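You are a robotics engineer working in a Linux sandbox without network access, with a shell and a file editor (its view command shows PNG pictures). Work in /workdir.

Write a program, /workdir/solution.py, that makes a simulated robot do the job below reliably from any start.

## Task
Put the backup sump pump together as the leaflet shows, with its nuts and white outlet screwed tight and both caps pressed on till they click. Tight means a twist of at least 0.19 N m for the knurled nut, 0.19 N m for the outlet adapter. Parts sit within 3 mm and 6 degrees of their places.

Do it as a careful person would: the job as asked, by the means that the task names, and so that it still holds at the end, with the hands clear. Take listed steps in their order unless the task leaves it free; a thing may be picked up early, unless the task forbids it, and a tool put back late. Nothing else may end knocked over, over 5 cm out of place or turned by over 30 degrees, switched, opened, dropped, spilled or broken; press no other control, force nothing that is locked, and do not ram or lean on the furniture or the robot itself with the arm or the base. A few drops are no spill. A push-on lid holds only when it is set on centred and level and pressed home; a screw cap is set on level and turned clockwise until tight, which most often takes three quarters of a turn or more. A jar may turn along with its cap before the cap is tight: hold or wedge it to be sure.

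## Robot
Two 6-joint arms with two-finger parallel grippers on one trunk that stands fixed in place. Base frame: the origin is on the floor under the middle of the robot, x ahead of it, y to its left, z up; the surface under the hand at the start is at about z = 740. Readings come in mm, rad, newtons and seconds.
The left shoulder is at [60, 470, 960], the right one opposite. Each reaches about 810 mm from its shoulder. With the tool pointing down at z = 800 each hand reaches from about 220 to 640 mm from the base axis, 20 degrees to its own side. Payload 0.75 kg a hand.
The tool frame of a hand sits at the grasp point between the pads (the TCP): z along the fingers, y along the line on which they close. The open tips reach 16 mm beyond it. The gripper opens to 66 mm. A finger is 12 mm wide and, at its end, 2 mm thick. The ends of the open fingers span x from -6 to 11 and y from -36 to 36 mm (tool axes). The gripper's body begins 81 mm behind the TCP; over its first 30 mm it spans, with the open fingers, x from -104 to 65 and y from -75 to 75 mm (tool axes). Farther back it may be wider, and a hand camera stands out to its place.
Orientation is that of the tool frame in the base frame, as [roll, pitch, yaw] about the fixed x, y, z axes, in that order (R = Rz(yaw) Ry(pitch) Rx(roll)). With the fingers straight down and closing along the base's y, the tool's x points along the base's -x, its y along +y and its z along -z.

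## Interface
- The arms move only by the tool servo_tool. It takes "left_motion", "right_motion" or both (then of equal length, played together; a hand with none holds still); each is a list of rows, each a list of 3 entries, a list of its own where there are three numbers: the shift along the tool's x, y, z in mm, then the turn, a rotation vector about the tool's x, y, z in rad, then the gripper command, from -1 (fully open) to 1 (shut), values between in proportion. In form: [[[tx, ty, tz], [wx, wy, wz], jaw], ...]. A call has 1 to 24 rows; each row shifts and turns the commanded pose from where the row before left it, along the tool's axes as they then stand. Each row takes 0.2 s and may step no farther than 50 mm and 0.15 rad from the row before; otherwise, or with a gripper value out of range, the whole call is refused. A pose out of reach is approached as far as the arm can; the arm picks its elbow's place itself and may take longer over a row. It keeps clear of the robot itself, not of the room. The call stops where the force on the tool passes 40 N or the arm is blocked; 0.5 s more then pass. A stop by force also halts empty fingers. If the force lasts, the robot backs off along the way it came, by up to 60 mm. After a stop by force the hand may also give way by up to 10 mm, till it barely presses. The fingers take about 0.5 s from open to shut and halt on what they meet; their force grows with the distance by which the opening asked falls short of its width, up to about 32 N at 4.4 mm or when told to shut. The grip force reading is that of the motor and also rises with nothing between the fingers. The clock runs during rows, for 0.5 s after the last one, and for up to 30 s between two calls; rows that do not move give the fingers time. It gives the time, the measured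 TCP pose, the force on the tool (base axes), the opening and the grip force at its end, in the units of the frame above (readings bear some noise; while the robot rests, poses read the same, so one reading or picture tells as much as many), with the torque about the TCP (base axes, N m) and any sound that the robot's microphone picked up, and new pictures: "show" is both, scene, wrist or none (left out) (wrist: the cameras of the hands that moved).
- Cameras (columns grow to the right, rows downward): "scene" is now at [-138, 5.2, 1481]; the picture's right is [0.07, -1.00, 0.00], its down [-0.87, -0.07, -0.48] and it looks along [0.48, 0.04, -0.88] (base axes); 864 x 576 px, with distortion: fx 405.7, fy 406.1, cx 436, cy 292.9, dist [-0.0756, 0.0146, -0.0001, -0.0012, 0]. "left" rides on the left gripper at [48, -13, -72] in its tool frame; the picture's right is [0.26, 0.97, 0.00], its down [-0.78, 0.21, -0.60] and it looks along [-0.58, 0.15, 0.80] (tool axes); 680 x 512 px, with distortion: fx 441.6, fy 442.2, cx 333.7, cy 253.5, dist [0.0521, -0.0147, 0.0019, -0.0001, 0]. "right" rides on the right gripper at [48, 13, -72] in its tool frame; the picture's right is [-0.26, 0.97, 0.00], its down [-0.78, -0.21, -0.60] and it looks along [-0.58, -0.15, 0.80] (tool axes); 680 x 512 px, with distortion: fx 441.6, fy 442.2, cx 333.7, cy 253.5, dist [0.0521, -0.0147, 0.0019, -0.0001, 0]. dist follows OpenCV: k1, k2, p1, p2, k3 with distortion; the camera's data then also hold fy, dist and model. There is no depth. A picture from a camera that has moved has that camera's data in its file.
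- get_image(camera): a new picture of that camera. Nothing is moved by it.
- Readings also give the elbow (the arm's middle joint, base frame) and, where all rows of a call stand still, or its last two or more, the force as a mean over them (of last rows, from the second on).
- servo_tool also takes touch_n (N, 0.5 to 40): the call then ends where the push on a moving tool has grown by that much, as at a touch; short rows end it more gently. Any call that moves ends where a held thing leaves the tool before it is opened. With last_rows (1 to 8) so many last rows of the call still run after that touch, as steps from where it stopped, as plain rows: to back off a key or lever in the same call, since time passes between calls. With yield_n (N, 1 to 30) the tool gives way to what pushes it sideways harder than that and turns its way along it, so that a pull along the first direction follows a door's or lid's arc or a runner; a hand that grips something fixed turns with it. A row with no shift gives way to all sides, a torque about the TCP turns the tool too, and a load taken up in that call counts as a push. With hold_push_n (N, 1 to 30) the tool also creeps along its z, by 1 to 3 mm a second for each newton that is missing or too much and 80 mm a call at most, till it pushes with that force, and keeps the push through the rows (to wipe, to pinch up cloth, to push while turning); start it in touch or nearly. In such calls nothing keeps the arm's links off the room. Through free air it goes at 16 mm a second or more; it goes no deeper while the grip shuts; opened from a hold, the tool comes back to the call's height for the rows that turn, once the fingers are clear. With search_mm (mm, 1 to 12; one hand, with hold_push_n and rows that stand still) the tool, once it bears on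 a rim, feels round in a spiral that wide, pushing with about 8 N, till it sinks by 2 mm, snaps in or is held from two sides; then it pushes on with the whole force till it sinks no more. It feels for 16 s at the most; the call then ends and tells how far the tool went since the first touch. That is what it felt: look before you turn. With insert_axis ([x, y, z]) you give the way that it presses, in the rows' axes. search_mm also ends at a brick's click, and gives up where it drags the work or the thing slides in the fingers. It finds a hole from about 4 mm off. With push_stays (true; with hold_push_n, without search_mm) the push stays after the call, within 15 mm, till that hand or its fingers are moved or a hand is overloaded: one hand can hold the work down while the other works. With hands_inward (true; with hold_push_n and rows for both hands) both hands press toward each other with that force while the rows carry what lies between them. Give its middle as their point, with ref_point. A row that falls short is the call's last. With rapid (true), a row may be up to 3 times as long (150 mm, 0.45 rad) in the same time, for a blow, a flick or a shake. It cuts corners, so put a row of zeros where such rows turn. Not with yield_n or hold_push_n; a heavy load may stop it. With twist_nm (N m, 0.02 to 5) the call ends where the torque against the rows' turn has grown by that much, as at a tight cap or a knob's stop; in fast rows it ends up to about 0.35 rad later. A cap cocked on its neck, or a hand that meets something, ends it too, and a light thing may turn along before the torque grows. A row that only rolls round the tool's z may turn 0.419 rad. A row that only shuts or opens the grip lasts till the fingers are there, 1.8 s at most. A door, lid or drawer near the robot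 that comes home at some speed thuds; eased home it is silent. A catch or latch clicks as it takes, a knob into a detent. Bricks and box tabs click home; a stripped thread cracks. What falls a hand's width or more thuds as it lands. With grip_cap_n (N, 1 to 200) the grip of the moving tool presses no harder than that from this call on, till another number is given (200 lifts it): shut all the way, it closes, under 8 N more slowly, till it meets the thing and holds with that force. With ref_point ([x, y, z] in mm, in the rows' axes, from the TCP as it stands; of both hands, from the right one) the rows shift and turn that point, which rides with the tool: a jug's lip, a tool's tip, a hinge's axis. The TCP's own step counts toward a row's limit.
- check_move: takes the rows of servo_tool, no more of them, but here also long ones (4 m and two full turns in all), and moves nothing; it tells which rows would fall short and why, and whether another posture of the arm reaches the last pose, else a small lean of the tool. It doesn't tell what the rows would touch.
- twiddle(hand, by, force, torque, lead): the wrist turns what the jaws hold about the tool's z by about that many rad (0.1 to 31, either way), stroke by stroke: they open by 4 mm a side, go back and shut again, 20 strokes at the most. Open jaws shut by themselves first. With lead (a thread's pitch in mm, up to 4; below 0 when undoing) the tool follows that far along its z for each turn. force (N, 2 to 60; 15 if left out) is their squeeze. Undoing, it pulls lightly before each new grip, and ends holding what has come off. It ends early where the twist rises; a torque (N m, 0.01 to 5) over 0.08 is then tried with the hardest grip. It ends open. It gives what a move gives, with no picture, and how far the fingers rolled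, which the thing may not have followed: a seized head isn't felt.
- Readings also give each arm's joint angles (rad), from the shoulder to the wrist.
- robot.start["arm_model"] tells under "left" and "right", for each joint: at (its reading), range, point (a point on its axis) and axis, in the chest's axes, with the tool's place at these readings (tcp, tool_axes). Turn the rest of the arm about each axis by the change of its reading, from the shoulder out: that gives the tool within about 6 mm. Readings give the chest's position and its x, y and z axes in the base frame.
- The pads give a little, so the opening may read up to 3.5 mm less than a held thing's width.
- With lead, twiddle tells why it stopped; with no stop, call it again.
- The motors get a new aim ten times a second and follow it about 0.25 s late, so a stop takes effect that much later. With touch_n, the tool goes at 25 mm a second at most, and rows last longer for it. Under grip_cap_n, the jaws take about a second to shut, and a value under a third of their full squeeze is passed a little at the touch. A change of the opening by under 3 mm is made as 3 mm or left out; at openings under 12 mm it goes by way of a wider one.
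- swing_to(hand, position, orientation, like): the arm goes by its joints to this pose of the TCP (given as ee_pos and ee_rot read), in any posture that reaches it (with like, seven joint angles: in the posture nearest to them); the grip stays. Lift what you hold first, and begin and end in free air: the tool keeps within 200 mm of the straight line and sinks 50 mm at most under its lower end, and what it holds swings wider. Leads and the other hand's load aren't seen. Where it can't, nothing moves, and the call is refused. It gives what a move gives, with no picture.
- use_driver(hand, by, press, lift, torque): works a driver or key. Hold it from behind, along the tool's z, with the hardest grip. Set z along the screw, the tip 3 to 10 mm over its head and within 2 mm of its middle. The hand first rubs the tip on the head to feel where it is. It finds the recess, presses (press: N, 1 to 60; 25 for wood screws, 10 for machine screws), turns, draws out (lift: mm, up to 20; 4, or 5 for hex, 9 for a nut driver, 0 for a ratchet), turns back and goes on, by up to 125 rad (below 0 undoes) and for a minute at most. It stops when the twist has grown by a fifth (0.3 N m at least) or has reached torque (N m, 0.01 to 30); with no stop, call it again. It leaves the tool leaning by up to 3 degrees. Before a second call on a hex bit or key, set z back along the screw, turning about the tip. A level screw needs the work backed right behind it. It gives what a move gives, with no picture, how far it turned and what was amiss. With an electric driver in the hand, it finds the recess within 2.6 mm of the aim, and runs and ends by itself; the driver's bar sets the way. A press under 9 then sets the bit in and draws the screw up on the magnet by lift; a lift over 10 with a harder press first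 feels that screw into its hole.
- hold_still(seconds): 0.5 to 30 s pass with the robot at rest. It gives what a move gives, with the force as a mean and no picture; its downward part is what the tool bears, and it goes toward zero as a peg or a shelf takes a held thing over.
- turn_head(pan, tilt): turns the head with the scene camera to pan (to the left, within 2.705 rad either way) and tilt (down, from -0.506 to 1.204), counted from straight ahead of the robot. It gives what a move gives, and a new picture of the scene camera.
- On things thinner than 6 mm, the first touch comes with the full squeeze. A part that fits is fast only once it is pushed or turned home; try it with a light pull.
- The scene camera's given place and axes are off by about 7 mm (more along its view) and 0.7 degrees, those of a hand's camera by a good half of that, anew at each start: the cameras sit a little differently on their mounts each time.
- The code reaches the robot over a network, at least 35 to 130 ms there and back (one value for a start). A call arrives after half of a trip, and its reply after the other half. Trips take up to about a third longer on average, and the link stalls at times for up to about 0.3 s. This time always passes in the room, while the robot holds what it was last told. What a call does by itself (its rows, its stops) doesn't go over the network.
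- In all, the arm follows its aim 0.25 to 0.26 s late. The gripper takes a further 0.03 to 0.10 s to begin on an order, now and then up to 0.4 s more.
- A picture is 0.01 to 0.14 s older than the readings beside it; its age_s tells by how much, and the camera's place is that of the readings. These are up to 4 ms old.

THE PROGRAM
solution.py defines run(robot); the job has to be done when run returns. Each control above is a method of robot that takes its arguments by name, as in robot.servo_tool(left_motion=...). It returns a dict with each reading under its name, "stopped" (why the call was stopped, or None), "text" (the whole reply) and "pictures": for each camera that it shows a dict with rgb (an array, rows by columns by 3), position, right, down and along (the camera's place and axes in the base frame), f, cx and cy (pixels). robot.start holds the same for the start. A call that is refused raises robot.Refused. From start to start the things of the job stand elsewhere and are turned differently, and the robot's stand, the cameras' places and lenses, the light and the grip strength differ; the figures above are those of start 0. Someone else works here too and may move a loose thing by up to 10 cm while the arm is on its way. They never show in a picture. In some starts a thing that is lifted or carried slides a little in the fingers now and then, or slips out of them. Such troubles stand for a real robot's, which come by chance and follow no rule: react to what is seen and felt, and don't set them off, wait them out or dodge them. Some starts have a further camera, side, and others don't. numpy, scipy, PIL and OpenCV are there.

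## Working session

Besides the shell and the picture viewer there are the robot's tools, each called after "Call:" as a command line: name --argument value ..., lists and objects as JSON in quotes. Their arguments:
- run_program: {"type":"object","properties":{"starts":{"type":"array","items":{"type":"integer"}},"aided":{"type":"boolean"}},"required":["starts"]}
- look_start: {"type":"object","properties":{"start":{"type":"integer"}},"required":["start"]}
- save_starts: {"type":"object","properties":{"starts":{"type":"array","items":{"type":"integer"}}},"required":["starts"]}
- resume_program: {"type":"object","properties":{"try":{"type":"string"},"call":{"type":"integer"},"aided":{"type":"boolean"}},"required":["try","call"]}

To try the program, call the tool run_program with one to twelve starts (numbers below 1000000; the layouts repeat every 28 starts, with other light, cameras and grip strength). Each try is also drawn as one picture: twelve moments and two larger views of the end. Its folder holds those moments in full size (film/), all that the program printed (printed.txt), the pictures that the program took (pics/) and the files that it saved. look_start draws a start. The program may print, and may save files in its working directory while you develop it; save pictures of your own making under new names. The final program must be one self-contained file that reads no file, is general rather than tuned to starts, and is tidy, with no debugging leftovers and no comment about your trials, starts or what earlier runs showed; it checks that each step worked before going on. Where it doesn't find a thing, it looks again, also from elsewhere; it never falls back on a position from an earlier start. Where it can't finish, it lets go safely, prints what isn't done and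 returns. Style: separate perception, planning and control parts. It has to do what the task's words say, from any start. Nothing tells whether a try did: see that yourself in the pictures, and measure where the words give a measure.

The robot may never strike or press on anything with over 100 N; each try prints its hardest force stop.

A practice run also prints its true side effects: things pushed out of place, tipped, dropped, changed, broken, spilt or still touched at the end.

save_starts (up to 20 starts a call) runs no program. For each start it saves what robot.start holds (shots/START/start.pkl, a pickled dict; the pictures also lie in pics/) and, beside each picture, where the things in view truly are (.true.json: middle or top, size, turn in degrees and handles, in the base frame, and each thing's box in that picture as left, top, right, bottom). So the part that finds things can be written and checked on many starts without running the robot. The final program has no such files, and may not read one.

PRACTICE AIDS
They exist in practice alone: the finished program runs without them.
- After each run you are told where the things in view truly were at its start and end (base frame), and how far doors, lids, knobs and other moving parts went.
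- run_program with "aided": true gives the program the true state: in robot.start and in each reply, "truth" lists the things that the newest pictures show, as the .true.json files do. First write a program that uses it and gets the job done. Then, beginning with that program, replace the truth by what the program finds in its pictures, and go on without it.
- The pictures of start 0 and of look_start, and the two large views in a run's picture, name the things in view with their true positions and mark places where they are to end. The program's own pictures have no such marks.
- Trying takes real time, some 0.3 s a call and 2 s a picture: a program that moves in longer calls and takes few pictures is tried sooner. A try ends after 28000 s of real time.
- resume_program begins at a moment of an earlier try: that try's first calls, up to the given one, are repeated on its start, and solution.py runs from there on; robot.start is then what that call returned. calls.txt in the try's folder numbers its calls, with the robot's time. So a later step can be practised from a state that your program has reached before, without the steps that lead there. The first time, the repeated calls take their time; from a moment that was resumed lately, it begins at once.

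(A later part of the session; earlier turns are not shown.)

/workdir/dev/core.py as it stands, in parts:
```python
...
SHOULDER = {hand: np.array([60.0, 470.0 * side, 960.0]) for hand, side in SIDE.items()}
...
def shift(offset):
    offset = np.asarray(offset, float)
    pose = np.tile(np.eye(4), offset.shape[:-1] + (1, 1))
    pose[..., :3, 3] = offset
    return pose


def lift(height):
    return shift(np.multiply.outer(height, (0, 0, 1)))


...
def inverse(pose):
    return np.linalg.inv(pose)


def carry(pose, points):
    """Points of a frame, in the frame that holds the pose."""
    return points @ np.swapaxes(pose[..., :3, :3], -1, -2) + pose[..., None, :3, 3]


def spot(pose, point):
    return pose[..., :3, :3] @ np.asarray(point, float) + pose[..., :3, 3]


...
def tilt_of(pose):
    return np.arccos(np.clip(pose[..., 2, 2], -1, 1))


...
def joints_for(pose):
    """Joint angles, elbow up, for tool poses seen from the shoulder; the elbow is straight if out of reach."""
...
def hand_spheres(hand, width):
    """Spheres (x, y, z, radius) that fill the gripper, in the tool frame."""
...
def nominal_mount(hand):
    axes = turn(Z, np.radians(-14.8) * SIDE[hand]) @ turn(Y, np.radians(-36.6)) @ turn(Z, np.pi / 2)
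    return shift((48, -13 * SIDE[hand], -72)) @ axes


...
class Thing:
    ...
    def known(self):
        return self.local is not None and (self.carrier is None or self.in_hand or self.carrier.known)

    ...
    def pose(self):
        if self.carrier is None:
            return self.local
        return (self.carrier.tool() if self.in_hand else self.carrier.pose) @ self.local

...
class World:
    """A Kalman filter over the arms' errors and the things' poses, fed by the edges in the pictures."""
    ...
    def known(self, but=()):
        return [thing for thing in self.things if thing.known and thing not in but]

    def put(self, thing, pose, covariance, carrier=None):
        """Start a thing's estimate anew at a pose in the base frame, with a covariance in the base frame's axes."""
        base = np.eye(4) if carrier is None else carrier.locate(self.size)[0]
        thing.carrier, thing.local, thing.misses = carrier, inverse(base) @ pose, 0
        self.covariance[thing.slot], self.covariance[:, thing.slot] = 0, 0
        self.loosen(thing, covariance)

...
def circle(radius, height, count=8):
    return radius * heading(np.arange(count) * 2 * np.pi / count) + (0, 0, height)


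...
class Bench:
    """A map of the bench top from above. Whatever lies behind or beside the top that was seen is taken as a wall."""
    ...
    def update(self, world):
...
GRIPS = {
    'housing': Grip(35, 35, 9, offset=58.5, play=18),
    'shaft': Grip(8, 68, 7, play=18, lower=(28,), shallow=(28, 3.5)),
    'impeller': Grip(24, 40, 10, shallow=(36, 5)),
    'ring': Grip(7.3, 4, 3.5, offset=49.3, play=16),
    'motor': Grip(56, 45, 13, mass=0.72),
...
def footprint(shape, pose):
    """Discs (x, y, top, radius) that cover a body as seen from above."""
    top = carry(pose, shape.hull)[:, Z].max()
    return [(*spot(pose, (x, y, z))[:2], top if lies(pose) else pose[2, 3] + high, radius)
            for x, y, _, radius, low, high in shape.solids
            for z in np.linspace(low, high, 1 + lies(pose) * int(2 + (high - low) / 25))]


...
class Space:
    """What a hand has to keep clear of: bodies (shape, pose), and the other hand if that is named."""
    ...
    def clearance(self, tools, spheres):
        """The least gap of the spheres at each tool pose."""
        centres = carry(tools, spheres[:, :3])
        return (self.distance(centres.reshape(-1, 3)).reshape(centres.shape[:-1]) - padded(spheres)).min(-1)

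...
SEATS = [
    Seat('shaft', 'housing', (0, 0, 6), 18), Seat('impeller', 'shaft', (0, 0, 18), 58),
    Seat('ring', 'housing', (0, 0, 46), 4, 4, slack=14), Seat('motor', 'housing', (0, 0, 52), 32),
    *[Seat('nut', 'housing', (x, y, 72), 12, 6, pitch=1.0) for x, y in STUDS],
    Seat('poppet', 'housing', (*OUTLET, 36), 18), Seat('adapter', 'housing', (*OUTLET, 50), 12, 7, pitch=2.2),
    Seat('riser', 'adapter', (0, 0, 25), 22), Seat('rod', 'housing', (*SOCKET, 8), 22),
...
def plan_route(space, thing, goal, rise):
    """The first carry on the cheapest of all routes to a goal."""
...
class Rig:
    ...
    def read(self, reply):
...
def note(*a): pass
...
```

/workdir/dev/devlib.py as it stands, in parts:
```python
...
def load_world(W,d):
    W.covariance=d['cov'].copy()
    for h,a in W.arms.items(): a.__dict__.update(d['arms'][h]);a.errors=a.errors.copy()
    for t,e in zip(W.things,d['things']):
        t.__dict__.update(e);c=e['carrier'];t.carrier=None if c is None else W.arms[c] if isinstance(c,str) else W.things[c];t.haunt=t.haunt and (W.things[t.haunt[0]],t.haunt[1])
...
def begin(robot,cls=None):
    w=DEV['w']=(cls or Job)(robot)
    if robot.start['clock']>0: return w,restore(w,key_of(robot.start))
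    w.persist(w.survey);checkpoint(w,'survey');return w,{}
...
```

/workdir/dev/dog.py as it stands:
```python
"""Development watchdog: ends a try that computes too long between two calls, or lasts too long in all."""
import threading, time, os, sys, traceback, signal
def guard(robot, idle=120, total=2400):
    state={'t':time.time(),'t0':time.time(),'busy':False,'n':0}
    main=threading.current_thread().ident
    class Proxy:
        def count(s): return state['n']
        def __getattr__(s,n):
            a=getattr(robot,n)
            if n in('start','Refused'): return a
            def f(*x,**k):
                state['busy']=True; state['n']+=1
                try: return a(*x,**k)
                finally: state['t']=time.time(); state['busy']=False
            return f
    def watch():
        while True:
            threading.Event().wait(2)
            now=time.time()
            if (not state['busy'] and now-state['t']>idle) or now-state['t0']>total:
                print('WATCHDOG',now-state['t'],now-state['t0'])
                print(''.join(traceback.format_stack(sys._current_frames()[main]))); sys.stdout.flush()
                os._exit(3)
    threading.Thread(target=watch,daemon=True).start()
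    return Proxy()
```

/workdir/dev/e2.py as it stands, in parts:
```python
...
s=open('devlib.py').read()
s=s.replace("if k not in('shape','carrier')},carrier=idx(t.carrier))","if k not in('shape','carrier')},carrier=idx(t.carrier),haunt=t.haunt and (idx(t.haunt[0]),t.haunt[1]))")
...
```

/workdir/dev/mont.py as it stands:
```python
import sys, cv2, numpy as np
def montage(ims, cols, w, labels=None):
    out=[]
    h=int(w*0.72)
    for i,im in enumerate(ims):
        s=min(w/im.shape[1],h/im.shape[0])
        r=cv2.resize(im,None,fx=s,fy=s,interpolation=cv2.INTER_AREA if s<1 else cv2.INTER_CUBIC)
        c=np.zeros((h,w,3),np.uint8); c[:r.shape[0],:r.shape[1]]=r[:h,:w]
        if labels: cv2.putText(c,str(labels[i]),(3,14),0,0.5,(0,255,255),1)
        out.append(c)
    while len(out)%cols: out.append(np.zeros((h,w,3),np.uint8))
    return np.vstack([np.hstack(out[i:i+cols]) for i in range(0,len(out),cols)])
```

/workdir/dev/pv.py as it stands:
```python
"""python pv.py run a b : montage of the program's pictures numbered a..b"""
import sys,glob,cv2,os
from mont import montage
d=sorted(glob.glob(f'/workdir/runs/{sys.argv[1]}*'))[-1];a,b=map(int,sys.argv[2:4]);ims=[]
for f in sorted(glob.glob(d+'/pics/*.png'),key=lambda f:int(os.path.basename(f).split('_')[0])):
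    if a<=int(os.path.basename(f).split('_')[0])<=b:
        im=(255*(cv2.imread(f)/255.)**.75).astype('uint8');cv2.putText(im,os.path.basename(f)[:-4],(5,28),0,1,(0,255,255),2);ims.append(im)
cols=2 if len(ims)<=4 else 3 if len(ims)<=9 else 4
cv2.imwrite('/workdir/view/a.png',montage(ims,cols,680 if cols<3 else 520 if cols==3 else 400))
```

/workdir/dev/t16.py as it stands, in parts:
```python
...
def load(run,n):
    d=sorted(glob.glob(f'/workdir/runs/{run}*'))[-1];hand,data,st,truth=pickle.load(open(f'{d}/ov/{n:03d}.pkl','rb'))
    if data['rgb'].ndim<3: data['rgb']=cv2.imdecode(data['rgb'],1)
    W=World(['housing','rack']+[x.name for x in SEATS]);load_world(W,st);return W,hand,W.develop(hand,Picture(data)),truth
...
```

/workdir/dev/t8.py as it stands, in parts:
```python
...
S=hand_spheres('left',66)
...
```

```bash
cd /workdir/dev; cat y1.py; sed -n 1,60p t18.py; cat src/60_control.py; ls
```

```text
def run(robot):
    robot=guard(robot,idle=400,total=4200)
    w,extra=begin(robot);steps=w.steps()
    first=extra.get('i',0)
    try:
        for i in range(first,len(steps)):
            s=steps[i];w.persist(*s);checkpoint(w,s[0].__name__+' '+(SEATS[s[1]].name if s[1:] else ''),i=i+1)
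    except DeadEnd as e: note('GIVEN UP',e);print('given up',e)
    w.withdraw()
    note('== end')
"""Offline walk through the plans of all layouts."""
from vis import *
import core,maps
def world_of(s):
    w=World(['housing','rack']+[t.name for t in SEATS]);T=[t for t in true_things(s) if t['name'] in SHORT];used=set()
    for t in T:
        th=next(x for x in w.things if x.name==SHORT[t['name']] and not x.known);w.put(th,true_pose(t),np.eye(6))
    sh=w['shaft'].place;w.put(w['rack'],shift((sh[0],sh[1]-60,740))@turn(Z,np.pi/2),np.eye(6))
    for k,th in enumerate(w.things):
        if not th.known: w.put(th,shift((sh[0]+60,330+40*(k%3),740)),np.eye(6));print('   (made up',th.name,')')
    for h,a in w.arms.items(): a.joints=a.readings_for(shift((250,370*SIDE[h],1040))@pointing(-.5*SIDE[h],0))[0]
    b=Bench();x,y=b.points[...,0],b.points[...,1];b.views+=1;b.votes+=(x>sh[0]-340)&(x<sh[0]+195)&(y>-520)&(y<680);b.update(w)
    return w,b
if __name__=='__main__':
  ims=[]
  for s in [int(a) for a in sys.argv[2:]] or range(28):
    w,b=world_of(s);H=w['housing'];t0=time.time();log='';P0=H.place.copy();moved=[]
    for k in range(20):
        tugs,blockers=plan_drag(w,b)
        if not tugs: break
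        if blockers:
            leg=plan_clearing(w,b,blockers[0],tugs);log+=' [%s %s %.1f]'%(blockers[0].name,leg.hand,leg.cost)
            if np.isinf(leg.cost): break
            moved.append((blockers[0].place.copy(),leg.site[:3,3]));w.put(blockers[0],leg.site,np.eye(6));continue
        hand,u,pose=tugs[0];hold=plan_tug(Space(w,b),hand,u);log+=' '+hand[0]+('%d'%np.degrees(bearing(u))) +('!' if hold is None else '')
        w.put(H,pose,np.eye(6))
    print(s,P0[:2].round(),'->',H.place[:2].round(),log,'%.1fs'%(time.time()-t0))
    def ex(im):
        for x,y,i,o,lo,hi in H.shape.solids: cv2.circle(im,maps.px(spot(H.pose,(x,y,0))),max(2,int(o*maps.S)),(200,0,200),1,cv2.LINE_AA)
        for a,c in moved: cv2.arrowedLine(im,maps.px(a),maps.px(c),(200,0,200),1,cv2.LINE_AA)
    ims.append(maps.draw(s,ex))
    if sys.argv[1]=='all':
        out='    ';t0=time.time()
        for seat,th in zip(SEATS,w.things[2:]):
            site=w[seat.base].pose@shift(seat.place);out+=' '+seat.name[:3]+':'
            for k in range(4):
                leg=plan_route(Space(w,b),th,site@lift(seat.release),seat.entry+25-seat.release)
                hi=leg.cost>21 and find_hindrance(w,b,th,site@lift(seat.release),seat.entry+25-seat.release,leg.cost)
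                if hi:
                    out+="{%s %.0f}"%(hi.name,leg.cost)
                    res=[(SHAPES['motor'],shift((*th.middle[:2],TABLE)))]
                    if hi.name=="rod": l=plan_righting(Space(w,b,extra=res),hi,delivery_costs(Space(w,b),hi,H.pose@shift((*SOCKET,8)),47),lay=True)
                    else: l=plan_removal(w,b,hi,res,np.argmin(reach_to(hi.place)))
                    out+="{%s %s %.0f}"%(l.hand,l.to,l.cost)
                    if np.isfinite(l.cost): out+='{lean%.0f q%s at %s}'%(np.degrees(np.pi-tilt_of(l.hold)),w.arms[l.hand].readings_for(hi.pose@l.hold)[0],l.site[:2,3].round());w.put(hi,l.site,np.eye(6));continue
                if np.isinf(leg.cost): out+='INF!!';break
                out+='%s%d%s'%(leg.hand[0],np.degrees(np.pi-tilt_of(leg.hold)),{'goal':'=','bench':'>','hand':'H'}[leg.to])
                if leg.to!='bench': out+='%.0f'%leg.cost;break
                w.put(th,leg.site,np.eye(6))
            w.put(th,site,np.eye(6),w[seat.base])
            if seat.pitch:
                c,h,holds=plan_stroke(Space(w,b,[th]),th.name,site@lift(2));out+='(%s)'%('NONE!!' if h is None else '%s%d/%d'%(h[0],5*len(holds)-5,np.degrees(np.pi-tilt_of(holds[0]))))
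        print(out,'%.0fs'%(time.time()-t0))
  while len(ims)%3: ims.append(ims[0]*0)
  cv2.imwrite('/workdir/view/a.png',np.vstack([np.hstack(ims[i:i+3]) for i in range(0,len(ims),3)]))


# ======================================================================================
# Control: the arms
# ======================================================================================

class Setback(Exception):
    """A step did not go as planned. The place, if one is given, has to be looked at anew."""

    def __init__(self, message, place=None):
        super().__init__(message)
        self.place = place


class DeadEnd(Exception):
    """The job can't go on."""


class Drive:
    """Aims an arm's soft joints past their sag and their friction, and learns both as it goes."""
    STIFFNESS = np.array([43, 265, 227, 10.4, 37, 10.4])
    SAG, SAG_PER_TORQUE = np.radians([(0, 0.05, 0.5, 0, 0, 0), (0, 0.135, 0, 0.5, 0.3, 0)])
    SAG_PER_BURDEN = np.radians([0, 0.2, 0.24, 0.45, 0.15, 0])
    SLACK, SLACK_PER_TORQUE = np.radians([(0.11, 0.2, 0.39, 0.13, 0.19, 0.15), (0, 0.075, 0, 0, 0, 0)])
    # For each joint, the spread of its sag and of its slack: at first, and what a long move adds.
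    DOUBT, DRIFT = np.radians([[(0.1, 0.05), (0.5, 0.15), (0.5, 0.12), (0.1, 0.08), (0.2, 0.06), (0.15, 0.06)],
                               [(0.05, 0.02), (0.1, 0.06), (0.12, 0.08), (0.08, 0.06), (0.1, 0.02), (0.08, 0.02)]])
    JITTER = np.radians([0.13, 0.18, 0.26, 0.2, 0.24, 0.22])

    def __init__(self):
        self.aim, self.told, self.adrift, self.stop, self.opening = None, None, True, '', OPEN
        self.way, self.idle, self.load, self.unloaded = np.ones(6), np.zeros(6), 0.0, None
        self.learnt, self.covariance = np.zeros((6, 2)), np.eye(2) * self.DOUBT[:, None] ** 2

    def lag(self, joints, way):
        """How far the joints rest from their aim after they have moved this way."""
        torques, burden = gravity_torques(joints), load_torques(joints, self.load)
        sag = self.SAG + self.SAG_PER_TORQUE * torques + self.SAG_PER_BURDEN * burden + self.learnt[:, 0]
        return sag - way * (self.SLACK + self.SLACK_PER_TORQUE * np.abs(torques + burden) + self.learnt[:, 1])

    def at_ease(self, joints):
        """The aim at which the joints stay where they are and push on nothing."""
        return joints - (self.lag(joints, 1) + self.lag(joints, -1)) / 2

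    def urged(self):
        """The way that each joint is pushed. One that has stood for a while is left at ease, where it doesn't creep."""
        return self.way * (self.idle < 3)

    def aims_for(self, start, path):
        ways, turning_point = [], start
        for joints in path:
            moves = np.abs(joints - turning_point) > np.radians(0.07)
            self.way = np.where(moves, np.sign(joints - turning_point), self.way)
            turning_point, self.idle = np.where(moves, joints, turning_point), np.where(moves, 0, self.idle + 1)
            ways.append(self.urged())
        return path - self.lag(path, np.array(ways))

    def bias_for(self, joints, force):
        """How far past their rest the joints are to be aimed for the fingertips to push with a force."""
        return force @ tip_motion(joints)[:3] / 1000 / self.STIFFNESS

    def bear(self, load):
        """Take up or give up a load in kg, after which the sag has to be learnt anew."""
        if load != self.load:
            self.unloaded = self.unloaded if self.load else self.learnt
            self.load, self.learnt = load, self.unloaded
            self.covariance += np.eye(2) * (self.DOUBT[:, None] / 2) ** 2

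    def learn(self, start, joints):
        """A Kalman step on the sag and the slack, by where a free move has left the joints."""
        self.covariance += np.eye(2) * self.DRIFT[:, None] ** 2 * np.minimum(1, np.abs(joints - start) / 0.17)[:, None, None]
        surprise = np.clip(joints - self.aim - self.lag(joints, self.urged()), -0.02, 0.02)
        telling = ((joints - start) * self.way > np.radians(0.1)) | (surprise * self.urged() < 0) | (np.abs(joints - start) > 0.1)
        effect = np.stack([np.ones(6), -self.way], -1)
        link = np.einsum('jab,jb->ja', self.covariance, effect)
        gain = link * (telling / ((link * effect).sum(1) + self.JITTER ** 2))[:, None]
        self.learnt = self.learnt + gain * surprise[:, None]
        self.covariance -= gain[:, :, None] * link[:, None]

    def row(self, pose=None):
        """A row of the servo tool that leads to a pose, rounded as the robot rounds it so that the next row makes up for that."""
        step = np.zeros(6) if pose is None else to_twist(inverse(self.told) @ pose)
        step = np.r_[step[:3].round(1), step[3:].round(4)]
        self.told = self.told @ from_twist(step)
        return [step[:3].tolist(), step[3:].tolist(), float(np.clip(1 - 2 * self.opening / OPEN, -1, 1))]

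    def rows_to(self, aims, pace):
        """Rows of the servo tool through these aims, with more put in where a step would be too long."""
        rows = []
        for aim in aims:
            for count in itertools.count(1):
                poses = link_frames(np.linspace(self.aim, aim, count + 1))[6]
                steps = np.array([to_twist(step) for step in inverse(poses[:-1]) @ poses[1:]])
                if norm(steps[:, :3]).max() < (10 if self.load else 49 * pace) and norm(steps[:, 3:]).max() < 0.147 * pace:
                    break
            rows += map(self.row, poses[1:])
            self.aim = aim
        return rows


class Rig:
    """The robot. Every reply goes into the world's estimate."""

    def __init__(self, robot, world):
        self.robot, self.world = robot, world
        self.drives = {hand: Drive() for hand in SIDE}
        self.clicks = 0
        self.read(robot.start)

    def read(self, reply):
        self.reply = reply
        self.clicks += bool(re.search('heard:.*(snap|click)', reply['text']))
        hear(reply)  # dev
        for hand in SIDE:
            tool = shift(np.array(reply[hand + '_ee_pos']) - SHOULDER[hand])
            tool[:3, :3] = Rotation.from_euler('xyz', reply[hand + '_ee_rot']).as_matrix()
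            self.world.moved(hand, joints_for(tool), reply[hand + '_gripper_width'])

    def anchor(self, hand):
        """Make the robot's aim a known one, where the arm now is."""
        drive, joints = self.drives[hand], self.world.arms[hand].joints
        drive.aim, drive.adrift = drive.at_ease(joints), False
        tool = shift(SHOULDER[hand]) @ link_frames(drive.aim)[6]
        try:
            self.read(self.robot.swing_to(hand=hand, position=tool[:3, 3].tolist(), like=list(self.reply[hand + '_joint angles']),
                                          orientation=Rotation.from_matrix(tool[:3, :3]).as_euler('xyz').tolist()))
            note('  anchor', self.reply['stopped'], np.degrees(self.world.arms[hand].joints - joints), 'F', self.reply[hand + '_ft_force'], 'M', self.reply[hand + '_moment'])
        except self.robot.Refused:
            note('REFUSED')
            drive.aim = joints
        drive.told = link_frames(drive.aim)[6]

    def play(self, hand, aims=(), opening=None, still=0, show=False, **options):
        """Set the fingers to an opening, if one is given, and send the hand through the aims. False if it was stopped."""
        drive, rows = self.drives[hand], []
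        if opening is not None:
            drive.opening = opening
            rows.append(drive.row())
        rows += drive.rows_to(aims, 3 if options.get('rapid') else 1) + [drive.row()] * still
        for first in range(0, len(rows), 24):
            shown = {'show': 'wrist'} if show and first + 24 >= len(rows) else {}
            try:
                self.read(self.robot.servo_tool(**{hand + '_motion': rows[first:first + 24]}, **shown, **options))
            except self.robot.Refused as refusal:
                self.anchor(hand)
                raise Setback(f'a move was refused ({refusal})')
            if self.reply['stopped'] or 'short' in self.reply['text'] or 'out of reach' in self.reply['text']:
                note('  stop', (self.reply['stopped'] or '')[:110] or self.reply['text'].split('\n')[-3:], 'F', self.reply[hand + '_ft_force'], 'M', self.reply[hand + '_moment'])
                drive.stop = self.reply['stopped'] or ''
                self.anchor(hand)
                drive.adrift = True
                return False
        return True

    def stopped_by_friction(self, hand):
        """Whether the last stop was one by force of an arm so straight that its joints' friction reads as a large force."""
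        return 'force' in self.drives[hand].stop and self.world.arms[hand].joints[2] < ELBOW_STRAIGHT + 0.8

    def follow(self, hand, path, free=True, **options):
        """Lead the joints along a path of readings. Only a free move tells about the sag and the friction."""
        drive, arm = self.drives[hand], self.world.arms[hand]
        start = arm.joints
        record = dict(hand=hand, start=arm.joints, aim0=drive.aim, way0=drive.way, path=path, learnt=drive.learnt.copy(), load=drive.load, free=free, still=options.get('still', 0), rapid=options.get('rapid'))  # dev
        done = self.play(hand, drive.aims_for(start, path), **options)
        drive_log(dict(record, done=done, aim=drive.aim, way=drive.way, end=arm.joints, reply={k: v for k, v in self.reply.items() if k.startswith(hand) or k == 'clock'}))  # dev
        if done and free:
            drive.learn(start, arm.joints)
        return done

    def glide(self, hand, tool, step=12.0, **options):
        """Move the tool straight to a pose, or as near as it reaches, by this many mm a row."""
        arm = self.world.arms[hand]
        return self.follow(hand, arm.readings_for(between(arm.tool(), within_reach(arm, tool), step))[0], **options)

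    def ease(self, hand, **options):
        """Stop pushing."""
        drive = self.drives[hand]
        self.play(hand, np.linspace(drive.aim, drive.at_ease(self.world.arms[hand].joints), 4)[1:], **options)

    def picture(self, hand):
        """The picture of the last reply, or a new one."""
        data = self.reply.get('pictures', {}).pop(hand, None) or self.robot.get_image(camera=hand)['pictures'][hand]
        return Picture(data)
__pycache__
arm0.py
ba.py
ba2.pkl
ba2.py
build.py
cams_008_start3.pkl
ck
core.py
devlib.py
dog.py
e1.py
e2.py
e3.py
e4.py
e5.py
e6.py
e7.py
e8.py
e9.py
ed.py
errm.py
final_a.py
final_b.py
final_c.py
fitfinger.py
geo.py
kin.py
lay.py
ld.py
lg
lint.py
maps.py
mem.txt
memlog.sh
mont.py
mounts.pkl
old
ov.py
posed.pkl
posed.py
pv.py
shapes.py
src
src_b_backup
st.py
st1.py
t1.py
t10.py
t11.py
t12.py
t13.py
t14.py
t15.py
t16.py
t17.py
t18.py
t19.py
t2.py
t20.py
t21.py
t22.py
t23.py
t24.py
t25.py
t26.py
t27.py
t28.py
t29.py
t3.py
t30.py
t31.py
t32.py
t33.py
t34.py
t35.py
t36.py
t37.py
t38.py
t39.py
t4.py
t40.py
t41.py
t42.py
t43.py
t44.py
t45.py
t46.py
t47.py
t48.py
t49.py
t5.py
t50.py
t51.py
t52.py
t53.py
t54.py
t55.py
t56.py
t6.py
t7.py
t8.py
t9.py
tones.pkl
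topv.py
vis.py
x1.py
x2.py
x3.py
x4.py
x5.py
x6.py
x7.py
x8.py
y1.py
y2.py
y3.py
y4.py
y5.py
y6.py
y7.py
```

```bash
cd /workdir/dev; cat devlib.py | head -150; ls ck | tail -5; ls ck | wc -l; grep -n "def hand_spheres" -A32 src/*.py; python -c "
import json,glob
d=json.load(open(sorted(glob.glob('/workdir/shots/19/pics/*scene*.true.json')+glob.glob('/workdir/shots/19/*scene*.true.json'))[0]))
print([t['name'] for t in (d if isinstance(d,list) else d['things'])])
"
```

```text
"""Development helpers, put in front of a dev script."""
import sys,pickle,time,os,json,re; sys.path.insert(0,'/workdir/dev')
from dog import guard
from lay import things as true_things
np.set_printoptions(precision=1,suppress=True,linewidth=200,legacy='1.25')
SHORT={'pump housing':'housing','impeller shaft':'shaft','impeller':'impeller','seal ring':'ring','pump motor':'motor','check poppet':'poppet','riser pipe':'riser','float rod':'rod','float bumper':'bumper','float':'float','knurled nut':'nut','terminal cap':'cap','outlet adapter':'adapter','float stop':'stop'}
DEV={'n':0,'log':None,'w':None,'t0':time.time()}
def wrap(a): return (a+np.pi)%(2*np.pi)-np.pi
def note(*a):
    if DEV['log'] is None: DEV['log']=open('log.txt','w')
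    w=DEV['w'];c=w.rig.reply.get('clock',0) if w else 0
    print('%6.1f'%c,*(['[real %d]'%(time.time()-DEV['t0'])] if str(a[0]).startswith(('==','CHECK')) else []),*[round(x,2) if isinstance(x,float) else x for x in a],file=DEV['log'],flush=True)
def true_pose(t):
    n=SHORT[t['name']];off={'housing':(6,0),'motor':(0,10.2)}.get(n,(0,0));M=shift(t['centre'])@turn(Z,np.radians(t['yaw']))@shift((-off[0],-off[1],-SHAPES[n].height/2))
    if t['tilt']==0: M[2,3]=t['foot_top_z'][0]
    return M
def hear(r):
    for l in r['text'].split('\n'):
        if re.search('sound|click|thud|crack|heard',l): note('  HEARD',l[:150])
def snap(w,hand,pic,seen,regained=()):
    DEV['n']+=1;os.makedirs('ov',exist_ok=True)
    im=np.ascontiguousarray((255*(pic.rgb[...,::-1]/255.)**.75).astype(np.uint8));sc=w.world.scene(hand);kn=w.world.known()
    for k,(sh,M) in enumerate(sc):
        if M[2,3]<-50: continue
        try: uv=visible_edges(pic,sh,M,[])[1]
        except Exception: continue
        for p in uv[::2]: cv2.circle(im,tuple(np.rint(p*4).astype(int)),3,(0,255,0) if kn[k] in seen else (255,255,0) if kn[k] in regained else (0,0,255),-1,cv2.LINE_AA,2)
    cv2.putText(im,'%d %s %.0f'%(DEV['n'],hand,w.rig.reply['clock']),(5,22),0,.7,(0,255,255),2)
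    cv2.imwrite('ov/%03d.jpg'%DEV['n'],im)
    if regained: note('  REGAINED',*[t.name for t in regained])
    note('    pic',DEV['n'],hand,'seen',*[t.name for t in seen],'| miss',*[f'{t.name}{t.misses}' for t in kn if t.misses])
def tell(w,*names):
    T=w.rig.reply.get('truth') or []
    H=[t for t in T if t['name']=='pump housing'];B=inverse(true_pose(H[0])) if H else np.eye(4)
    for t in T:
        if SHORT.get(t['name']) in names and (not H or norm((B@true_pose(t))[:2,3])<140): note('   TRUE',t['name'],'in housing' if H else 'base',(B@true_pose(t))[:3,3],'foot',t['foot_top_z'],'tilt',t['tilt'],'yaw',t['yaw'])
def layout_of(robot):
    c=[t['centre'] for t in robot.start['truth']]
    return max(range(28),key=lambda s:sum(t['centre'] in c for t in true_things(s)))
def dump_world(W):
    idx=lambda c: None if c is None else c.hand if isinstance(c,ArmModel) else W.things.index(c)
    return dict(cov=W.covariance.copy(),arms={h:{k:v for k,v in a.__dict__.items() if k!='window'} for h,a in W.arms.items()},
                things=[dict({k:v for k,v in t.__dict__.items() if k not in('shape','carrier')},carrier=idx(t.carrier),haunt=t.haunt and (idx(t.haunt[0]),t.haunt[1])) for t in W.things])
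def load_world(W,d):
    W.covariance=d['cov'].copy()
    for h,a in W.arms.items(): a.__dict__.update(d['arms'][h]);a.errors=a.errors.copy()
    for t,e in zip(W.things,d['things']):
        t.__dict__.update(e);c=e['carrier'];t.carrier=None if c is None else W.arms[c] if isinstance(c,str) else W.things[c];t.haunt=t.haunt and (W.things[t.haunt[0]],t.haunt[1])
def mark(w,hand,pic):
    os.makedirs('ov',exist_ok=True)
    pickle.dump((hand,dict(pic.data,rgb=cv2.imencode('.png',np.ascontiguousarray(pic.data['rgb']))[1]),dump_world(w.world),w.rig.reply.get('truth')),open('ov/%03d.pkl'%(DEV['n']+1),'wb'))
def key_of(r): return '%.1f_%.0f_%.0f'%(r['clock'],r['left_ee_pos'][1]*10,r['right_ee_pos'][1]*10)
def checkpoint(w,label,**extra):
    """Takes a hold_still call as a point to resume from."""
    w.rig.read(w.rig.robot.hold_still(seconds=0.5));os.makedirs('/workdir/dev/ck',exist_ok=True)
    plain={k:v for k,v in w.__dict__.items() if isinstance(v,(int,float,str,np.ndarray,tuple,set))}
    pickle.dump(dict(world=dump_world(w.world),bench=w.bench.__dict__,drives={h:d.__dict__ for h,d in w.rig.drives.items()},plain=plain,extra=extra,parts={k:w.world.things.index(t) for k,t in w.parts.items()},
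                     windows={h:dict(a.window.data) for h,a in w.arms.items()},calls=w.rig.robot.count()+DEV.get('calls',0)),open('/workdir/dev/ck/%s.pkl'%key_of(w.rig.reply),'wb'))
    note('CHECKPOINT',label,'call',w.rig.robot.count()+DEV.get('calls',0),key_of(w.rig.reply))
def restore(w,key):
    key=min((f[:-4] for f in os.listdir('/workdir/dev/ck')),key=lambda k:norm((np.array(k.split('_'),float)-np.array(key.split('_'),float))*(100,1,1)))
    d=pickle.load(open('/workdir/dev/ck/%s.pkl'%key,'rb'));load_world(w.world,d['world']);w.bench.__dict__.update(d['bench']);w.__dict__.update(d['plain']);DEV['calls']=d['calls']
    w.parts={k:w.world.things[i] for k,i in d['parts'].items()}
    for h in SIDE:
        w.rig.drives[h].__dict__.update(d['drives'][h]);a=w.arms[h];a.window=Picture(d['windows'][h]);a.window.hide_fingers(a.mount,OPEN)
    return d['extra']
def begin(robot,cls=None):
    w=DEV['w']=(cls or Job)(robot)
    if robot.start['clock']>0: return w,restore(w,key_of(robot.start))
    w.persist(w.survey);checkpoint(w,'survey');return w,{}
def compare(w,s):
    T=[t for t in true_things(s) if t['name'] in SHORT]
    for th in w.world.known():
        if th.name!='rack': M=min((true_pose(t) for t in T if SHORT[t['name']]==th.name),key=lambda M:norm(M[:3,3]-th.place));note('  est-true',th.name,th.place-M[:3,3],'' if th.shape.round else np.degrees(wrap(bearing(th.pose[:3,0])-bearing(M[:3,0]))))

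def say(w,r,hand):
    note('  reply',r['stopped'],'|',' / '.join(l for l in r['text'].split('\n') if not l.startswith(('left_','right_','chest','clock','head'))),'F',r[hand+'_ft_force'],'M',r[hand+'_moment'],'w',r[hand+'_gripper_width'],'q',np.degrees(w.arms[hand].joints))
def drive_log(r):
    with open('drive.pkl','ab') as f: pickle.dump(r,f)
998.0_898_-3759.pkl
998.6_957_-3653.pkl
998.8_3718_360.pkl
999.0_1422_-3701.pkl
999.5_323_-3723.pkl
1101
src/10_geometry.py:171:def hand_spheres(hand, width):
src/10_geometry.py-172-    """Spheres (x, y, z, radius) that fill the gripper, in the tool frame."""
src/10_geometry.py-173-    spheres = [(x, y, -97, 18) for x in (-8, 8) for y in np.linspace(-63, 63, 6)]
src/10_geometry.py-174-    spheres += [(55, -13 * SIDE[hand], -88, 15), (-82, 0, -125, 30), (-45, 0, -125, 22), (0, 0, -130, 33),
src/10_geometry.py-175-                (0, 0, -165, 33), (0, 0, -200, 38)]
src/10_geometry.py-176-    for side in (-1, 1):
src/10_geometry.py-177-        spheres += [(x, side * (width / 2 + 21), -64, 15) for x in (-18, 0, 18)]
src/10_geometry.py-178-        for length in (1.5, 5, 9.5, 15, 22, 30, 40, 52, 66):
src/10_geometry.py-179-            (back, inner), _, (front, outer), _ = finger_corners(length)
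src/10_geometry.py-180-            radius = (outer - inner) / 2
src/10_geometry.py-181-            spheres += [(x, side * (width / 2 + inner + radius), FINGERTIP - length, radius)
src/10_geometry.py-182-                        for x in np.linspace(back + 0.8 * radius, front - 0.8 * radius, 3)]
src/10_geometry.py-183-    return np.array(spheres)
src/10_geometry.py-184-
src/10_geometry.py-185-
src/10_geometry.py-186-def corner_distance(a, b):
src/10_geometry.py-187-    """Signed distance from the region where both a and b are negative."""
src/10_geometry.py-188-    return np.hypot(np.maximum(a, 0), np.maximum(b, 0)) + np.minimum(np.maximum(a, b), 0)
['pump housing', 'impeller shaft', 'impeller', 'seal ring', 'pump motor', 'check poppet', 'riser pipe', 'float rod', 'float bumper', 'float', 'knurled nut', 'knurled nut', 'knurled nut', 'terminal cap', 'outlet adapter', 'float stop']
```

```bash
cd /workdir/dev; cat > y8.py <<'EOF'
def run(robot):
    robot=guard(robot,idle=400,total=4200)
    w,extra=begin(robot)
    note('== end')
EOF
python build.py y8.py; cat build.py; cat lg
```

```text
"""python build.py [devscript|-]: joins src/*.py. With a dev script, that and devlib are appended to ../solution.py; '-' writes the final file."""
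import sys,glob,re
txt=''.join(open(f).read() for f in sorted(glob.glob('/workdir/dev/src/*.py')))
open('/workdir/dev/core.py','w').write(txt+'\n\ndef note(*a): pass\ndef wrap(a): return (a+np.pi)%(2*np.pi)-np.pi\ndef snap(*a): pass\ndef mark(*a): pass\ndef tell(*a): pass\ndef hear(*a): pass\ndef drive_log(*a): pass\n')
if len(sys.argv)>1:
    if sys.argv[1]=='-': txt=''.join(l for l in txt.splitlines(True) if not re.match(r'\s*(note|snap|tell|mark)\(',l) and not l.rstrip().endswith('# dev'))
    else: txt+='\n\n'+open('/workdir/dev/devlib.py').read()+'\n\n'+open(sys.argv[1]).read()
    open('/workdir/solution.py','w').write(txt)
#!/bin/bash
# lg [run] : log without the per-fit lines
d=$(ls -d /workdir/runs/${1:-}* | tail -1); grep -v -E '^ *[0-9.]* {7,}' $d/log.txt | cut -c1-${W:-230}
```

Call:
run_program --starts '[1027]' --aided true

```text
start 1027: the program ran to its end; ended at 125 s after 31 calls; force stops 0; side effects: none; picture: runs/058_start1027/film.png
truly, at the start (base frame, mm): pump housing middle [501.0, 81.0, 782.0], turned -95.0 degrees; impeller shaft middle [590.0, -145.0, 782.0], turned -90.0 degrees; impeller middle [348.0, 470.0, 766.0], turned -54.0 degrees; seal ring middle [375.0, 335.0, 755.0], turned -90.0 degrees; pump motor middle [653.0, 397.0, 776.0], turned 148.0 degrees; check poppet middle [453.0, -257.0, 759.0], turned 25.0 degrees; riser pipe middle [620.0, -370.0, 780.0], turned 35.0 degrees; float rod middle [590.0, -265.0, 811.0], turned -90.0 degrees; float bumper middle [514.0, -101.0, 747.0], turned 83.0 degrees; float middle [479.0, -162.0, 765.0], turned -39.0 degrees; knurled nut middle [384.0, 236.0, 748.0], turned -95.0 degrees; knurled nut middle [379.0, -143.0, 748.0], turned 45.0 degrees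; knurled nut middle [319.0, 205.0, 748.0], turned 90.0 degrees; terminal cap middle [497.0, 485.0, 750.0], turned 60.0 degrees; outlet adapter middle [710.0, -205.0, 763.0], turned -136.0 degrees; float stop middle [317.0, 45.0, 749.0], turned 54.0 degrees
truly, at the end (base frame, mm): pump housing middle [501.0, 81.0, 782.0], turned -95.0 degrees; impeller shaft middle [590.0, -145.0, 782.0], turned -90.0 degrees; impeller middle [348.0, 470.0, 766.0], turned -54.0 degrees; seal ring middle [375.0, 335.0, 755.0], turned -90.0 degrees; pump motor middle [653.0, 397.0, 776.0], turned 148.0 degrees; check poppet middle [453.0, -257.0, 759.0], turned 25.0 degrees; riser pipe middle [620.0, -370.0, 780.0], turned 35.0 degrees; float rod middle [590.0, -265.0, 811.0], turned -90.0 degrees; float bumper middle [514.0, -101.0, 747.0], turned 83.0 degrees; float middle [479.0, -162.0, 765.0], turned -39.0 degrees; knurled nut middle [384.0, 236.0, 748.0], turned -95.0 degrees; knurled nut middle [379.0, -143.0, 748.0], turned 45.0 degrees; knurled nut middle [319.0, 205.0, 748.0], turned 90.0 degrees; terminal cap middle [497.0, 485.0, 750.0], turned 60.0 degrees; outlet adapter middle [710.0, -205.0, 763.0], turned -136.0 degrees; float stop middle [317.0, 45.0, 749.0], turned 54.0 degrees
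```

```bash
cd /workdir/dev; cp final_c.py ../solution.py; ./lg 058 | grep -E 'CHECK|search'; cat > t57.py <<'EOF'
"""Bench map of a survey checkpoint, with the planned hold on a part."""
from vis import *
import core,pickle,glob,types
exec(open('devlib.py').read().split('def dump_world')[1].join(['def dump_world','']).split('def mark')[0])
def load(key):
    d=pickle.load(open('ck/%s.pkl'%key,'rb'));W=World(['housing','rack']+[t.name for t in SEATS]);load_world(W,d['world']);b=Bench();b.__dict__.update(d['bench']);return W,b
def draw(W,b,S=1.0):
    im=np.zeros(b.top.shape+(3,),np.uint8);im[b.top]=(120,170,200);im[b.votes>0.4*b.views]=(150,210,240);im[b.tall]=(60,60,160);im[(b.views==0)]//=2
    im=cv2.resize(im[::-1,::-1],None,fx=6*S,fy=6*S,interpolation=cv2.INTER_NEAREST)
    px=lambda p:(int((b.HIGH[1]-3-p[1])*S),int((b.HIGH[0]-3-p[0])*S))
    for t in W.known():
        for x,y,top,r in footprint(t.shape,t.pose): cv2.circle(im,px((x,y)),int(r*S)+1,(0,0,0),1)
    return im,px
if __name__=='__main__':
    W,b=load(sys.argv[1]);im,px=draw(W,b)
    th=W[sys.argv[2]];seat=next(s for s in SEATS if s.name==th.name)
    W.put(W['housing'],shift((425-501,3,0))@W['housing'].pose,np.eye(6))
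    sp=Space(W,b);leg=plan_route(sp,th,W['housing'].pose@shift(seat.place)@lift(seat.release),30)
    tool=th.pose@leg.hold;S=hand_spheres(leg.hand,GRIPS[th.name].opening);C=carry(tool,S[:,:3])
    print(leg.cost,leg.hand,np.degrees(np.pi-tilt_of(tool)),sp.clearance(tool[None],S),th.place)
    for c,r in zip(C,S[:,3]):
        cv2.circle(im,px(c),int(r),(0,120,0),1)
        if r>14: print(c.round(),r)
    cv2.imwrite('/workdir/view/a.png',im)
EOF
K=$(./lg 058 | grep CHECKPOINT | awk '{print $NF}'); python t57.py $K adapter
```

```text
  89.2 search [] left 185.6 [470.8 389.2 947.1]
 105.7 search [] left 118.5 [399.9 480.2 947.1]
 109.7 search [] right 155.49 [ 464.1 -339.1  947.1]
 125.1 [real 70] CHECKPOINT survey call 31 125.1_3714_-3310
7.70340266633267 right 30.075925390093968 [5.92] [ 701.21 -211.41  739.99]
[ 640. -148.  861.] 18.0
[ 640. -173.  861.] 18.0
[ 640. -199.  861.] 18.0
[ 640. -224.  861.] 18.0
[ 640. -249.  862.] 18.0
[ 640. -274.  862.] 18.0
[ 653. -148.  869.] 18.0
[ 653. -173.  869.] 18.0
[ 653. -199.  869.] 18.0
[ 653. -224.  870.] 18.0
[ 653. -249.  870.] 18.0
[ 653. -274.  870.] 18.0
[ 699. -224.  885.] 15.0
[ 561. -211.  849.] 30.0
[ 593. -211.  867.] 22.0
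[ 630. -211.  894.] 33.0
[ 612. -211.  924.] 33.0
[ 595. -211.  955.] 38.0
[ 647. -159.  828.] 15.0
[ 663. -159.  837.] 15.0
[ 679. -159.  846.] 15.0
[ 647. -264.  828.] 15.0
[ 663. -264.  837.] 15.0
[ 679. -264.  846.] 15.0
```

View /workdir/view/a.png

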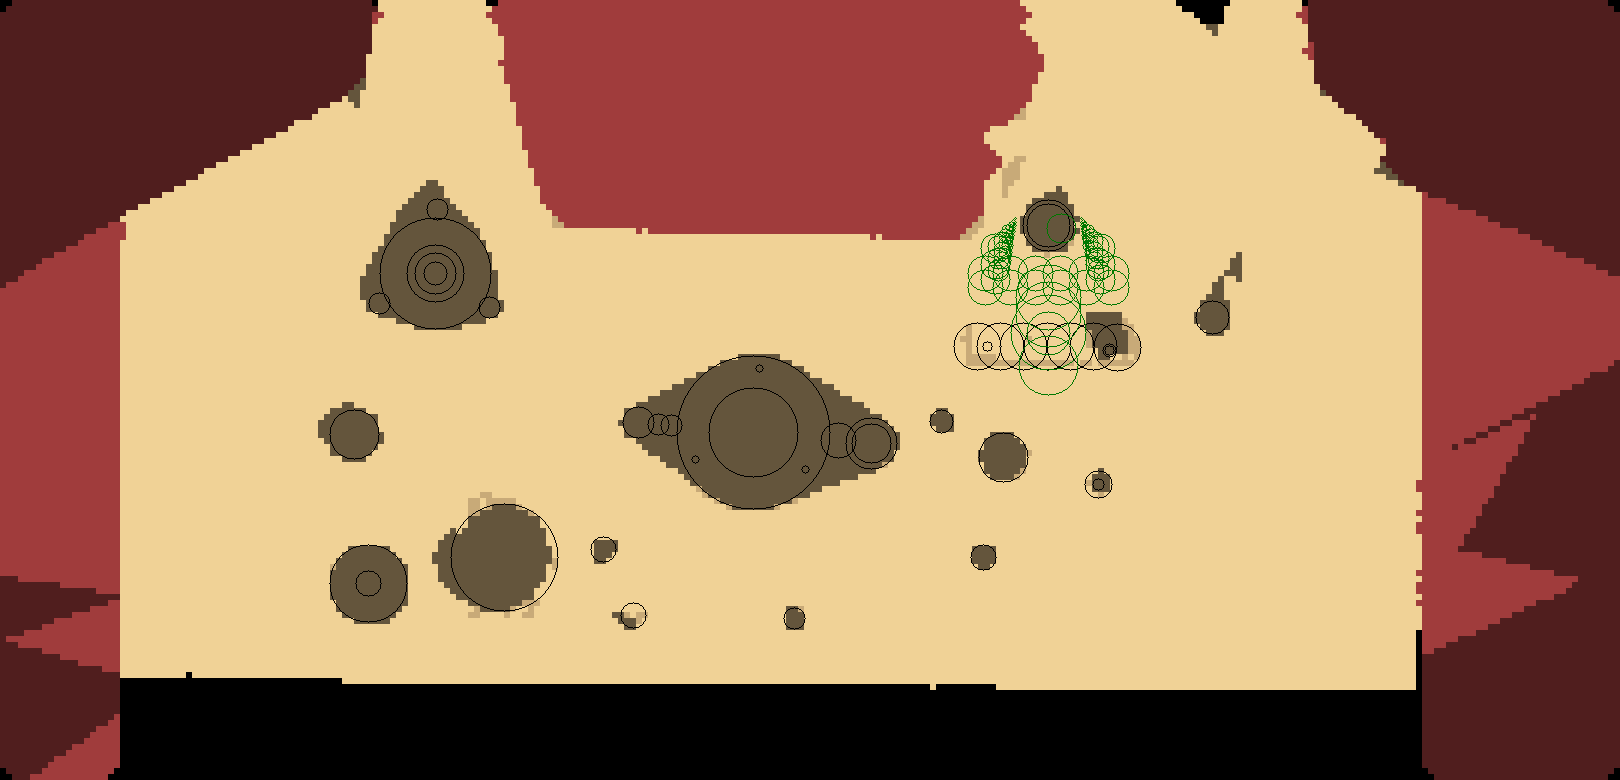

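```bash
cd /workdir/dev; cat ../runs/057_start1027/pics/476_right.json; cat > t58.py <<'EOF'
from vis import *
import json,glob,os
np.set_printoptions(precision=1,suppress=True,linewidth=200)
for f in sorted(glob.glob('/workdir/runs/057_start1027/pics/*_right.json'),key=lambda f:int(os.path.basename(f).split('_')[0])):
    n=int(os.path.basename(f).split('_')[0])
    if n<470: continue
    d=json.load(open(f));C=np.eye(4);C[:3,:3]=np.array([d['right'],d['down'],d['along']]).T;C[:3,3]=d['position']
    T=C@inverse(nominal_mount('right'))
    if T[2,3]>900: continue
    q=joints_for(shift(-SHOULDER['right'])@T)
    print(n,'tcp',T[:3,3],'z',T[:3,2].round(2)*100,'x',T[:3,0].round(2)*100,'q',np.degrees(q),'bracket',spot(T,(-82,0,-125)))
EOF
python t58.py; python pv.py 057_start1027 509 561
```

```text
{"position": [705.0, -216.3, 893.9], "right": [-0.1991, -0.96, -0.1969], "down": [-0.9795, 0.1884, 0.0717], "along": [-0.0317, 0.2071, -0.9778], "f": 441.6, "cx": 333.7, "cy": 253.5, "fy": 442.2, "dist": [0.0521, -0.0147, 0.0019, -0.0001, 0], "model": "radial", "age_s": 0.052}470 tcp [433.3 -19.1 844.1] z [   3.    5. -100.] x [-98.  18.  -2.] q [50.1 53.8 44.9  0.8 78.1 60.1] bracket [510.7 -40.  970.2]
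474 tcp [ 669.6 -200.6  843.9] z [ 54.   4. -84.] x [84. -2. 54.] q [  27.5   53.4   51.8  -17.1   45.7 -143.5] bracket [ 533.4 -204.5  905.3]
475 tcp [ 688.2 -201.4  809.9] z [ 54.   4. -84.] x [84. -1. 54.] q [  26.5   61.    43.3  -16.2   46.2 -145.2] bracket [ 551.9 -205.5  871.4]
476 tcp [ 705.2 -198.5  808.2] z [ 56.   5. -83.] x [83. -2. 56.] q [  26.    66.1   34.1  -15.3   48.4 -146.8] bracket [ 567.4 -203.5  865.9]
493 tcp [ 668.2 -195.9  845.3] z [ 54.   5. -84.] x [84. -1. 54.] q [  27.9   53.3   51.6  -17.1   45.8 -143.8] bracket [ 531.9 -201.2  906.4]
494 tcp [ 687.  -201.1  809.2] z [ 53.   4. -84.] x [85. -1. 53.] q [  26.6   61.    43.5  -16.4   46.3 -145.3] bracket [ 550.9 -205.3  870.9]
495 tcp [ 701.6 -199.7  798.6] z [ 55.   5. -84.] x [84. -1. 55.] q [  26.1   66.3   35.1  -15.5   48.2 -146.9] bracket [ 564.7 -204.6  858.3]
509 tcp [ 509.2 -469.5  898.3] z [ 50.   6. -86.] x [-12. -98. -14.] q [ -1.8   8.9 117.1  10.4  24.1 -91.2] bracket [ 455.9 -396.  1017.1]
511 tcp [ 667.9 -200.   833.7] z [ 53.   5. -85.] x [85. -1. 53.] q [  27.4   54.    52.5  -16.7   44.7 -143.8] bracket [ 532.2 -204.9  896.2]
512 tcp [ 687.3 -200.7  805.6] z [ 53.   4. -85.] x [85. -1. 53.] q [  26.7   61.7   42.7  -16.4   46.6 -145.1] bracket [ 551.5 -204.5  867.8]
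513 tcp [ 706.6 -197.   815.2] z [ 56.   5. -82.] x [83. -2. 56.] q [  26.2   66.    33.   -15.3   49.3 -146.6] bracket [ 568.4 -201.7  872. ]
521 tcp [ 668.9 -197.5  841.4] z [ 53.   5. -84.] x [84. -1. 54.] q [  27.7   53.8   51.5  -16.9   45.7 -143.9] bracket [ 532.8 -202.5  903. ]
523 tcp [ 687.5 -199.8  810. ] z [ 54.   5. -84.] x [84. -1. 54.] q [  26.6   60.9   43.6  -15.9   45.9 -145.5] bracket [ 551.3 -205.   871.3]
524 tcp [ 708.5 -195.   821.2] z [ 57.   6. -82.] x [82. -2. 57.] q [  26.2   65.9   32.4  -15.2   49.3 -147. ] bracket [ 569.7 -200.7  876.5]
529 tcp [ 506.2 -465.4  899.9] z [ 51.   6. -86.] x [-11. -98. -14.] q [ -1.3   8.2 117.8  10.5  23.9 -91. ] bracket [ 452.3 -392.5 1018.8]
531 tcp [ 669.1 -199.4  842.4] z [ 54.   4. -84.] x [84. -1. 54.] q [  27.6   53.3   52.2  -17.2   45.2 -143.5] bracket [ 532.7 -204.   903.4]
532 tcp [ 687.6 -200.   809.2] z [ 54.   4. -84.] x [84. -1. 54.] q [  26.7   61.    43.5  -16.4   46.  -145.1] bracket [ 551.2 -204.6  870.3]
533 tcp [ 705.2 -196.6  808.5] z [ 56.   6. -83.] x [83. -2. 56.] q [  26.2   66.2   33.9  -15.4   48.4 -146.7] bracket [ 567.2 -202.1  865.8]
549 tcp [ 669.2 -199.4  839.6] z [ 53.   4. -85.] x [85. -1. 53.] q [  27.6   53.9   51.5  -17.    45.7 -143.8] bracket [ 533.2 -203.9  901.5]
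550 tcp [ 686.7 -199.8  807.2] z [ 53.   5. -84.] x [84. -1. 53.] q [  26.7   61.1   43.8  -16.1   45.8 -145.2] bracket [ 550.5 -204.6  868.8]
551 tcp [ 706.3 -195.7  813.9] z [ 57.   6. -82.] x [82. -3. 57.] q [  26.3   66.    33.3  -15.4   48.8 -146.4] bracket [ 568.  -200.6  870.4]
559 tcp [ 667.6 -199.4  840. ] z [ 53.   5. -84.] x [85. -1. 53.] q [  27.6   53.3   52.7  -17.    44.9 -143.7] bracket [ 531.5 -204.4  901.6]
560 tcp [ 687.1 -198.5  807.5] z [ 54.   5. -84.] x [84. -1. 54.] q [  26.7   61.2   43.5  -15.9   45.7 -145.3] bracket [ 550.9 -203.7  868.9]
561 tcp [ 705.1 -197.2  806.6] z [ 56.   5. -83.] x [83. -2. 56.] q [  26.2   66.2   34.2  -15.5   48.1 -146.4] bracket [ 567.1 -202.2  863.9]
```

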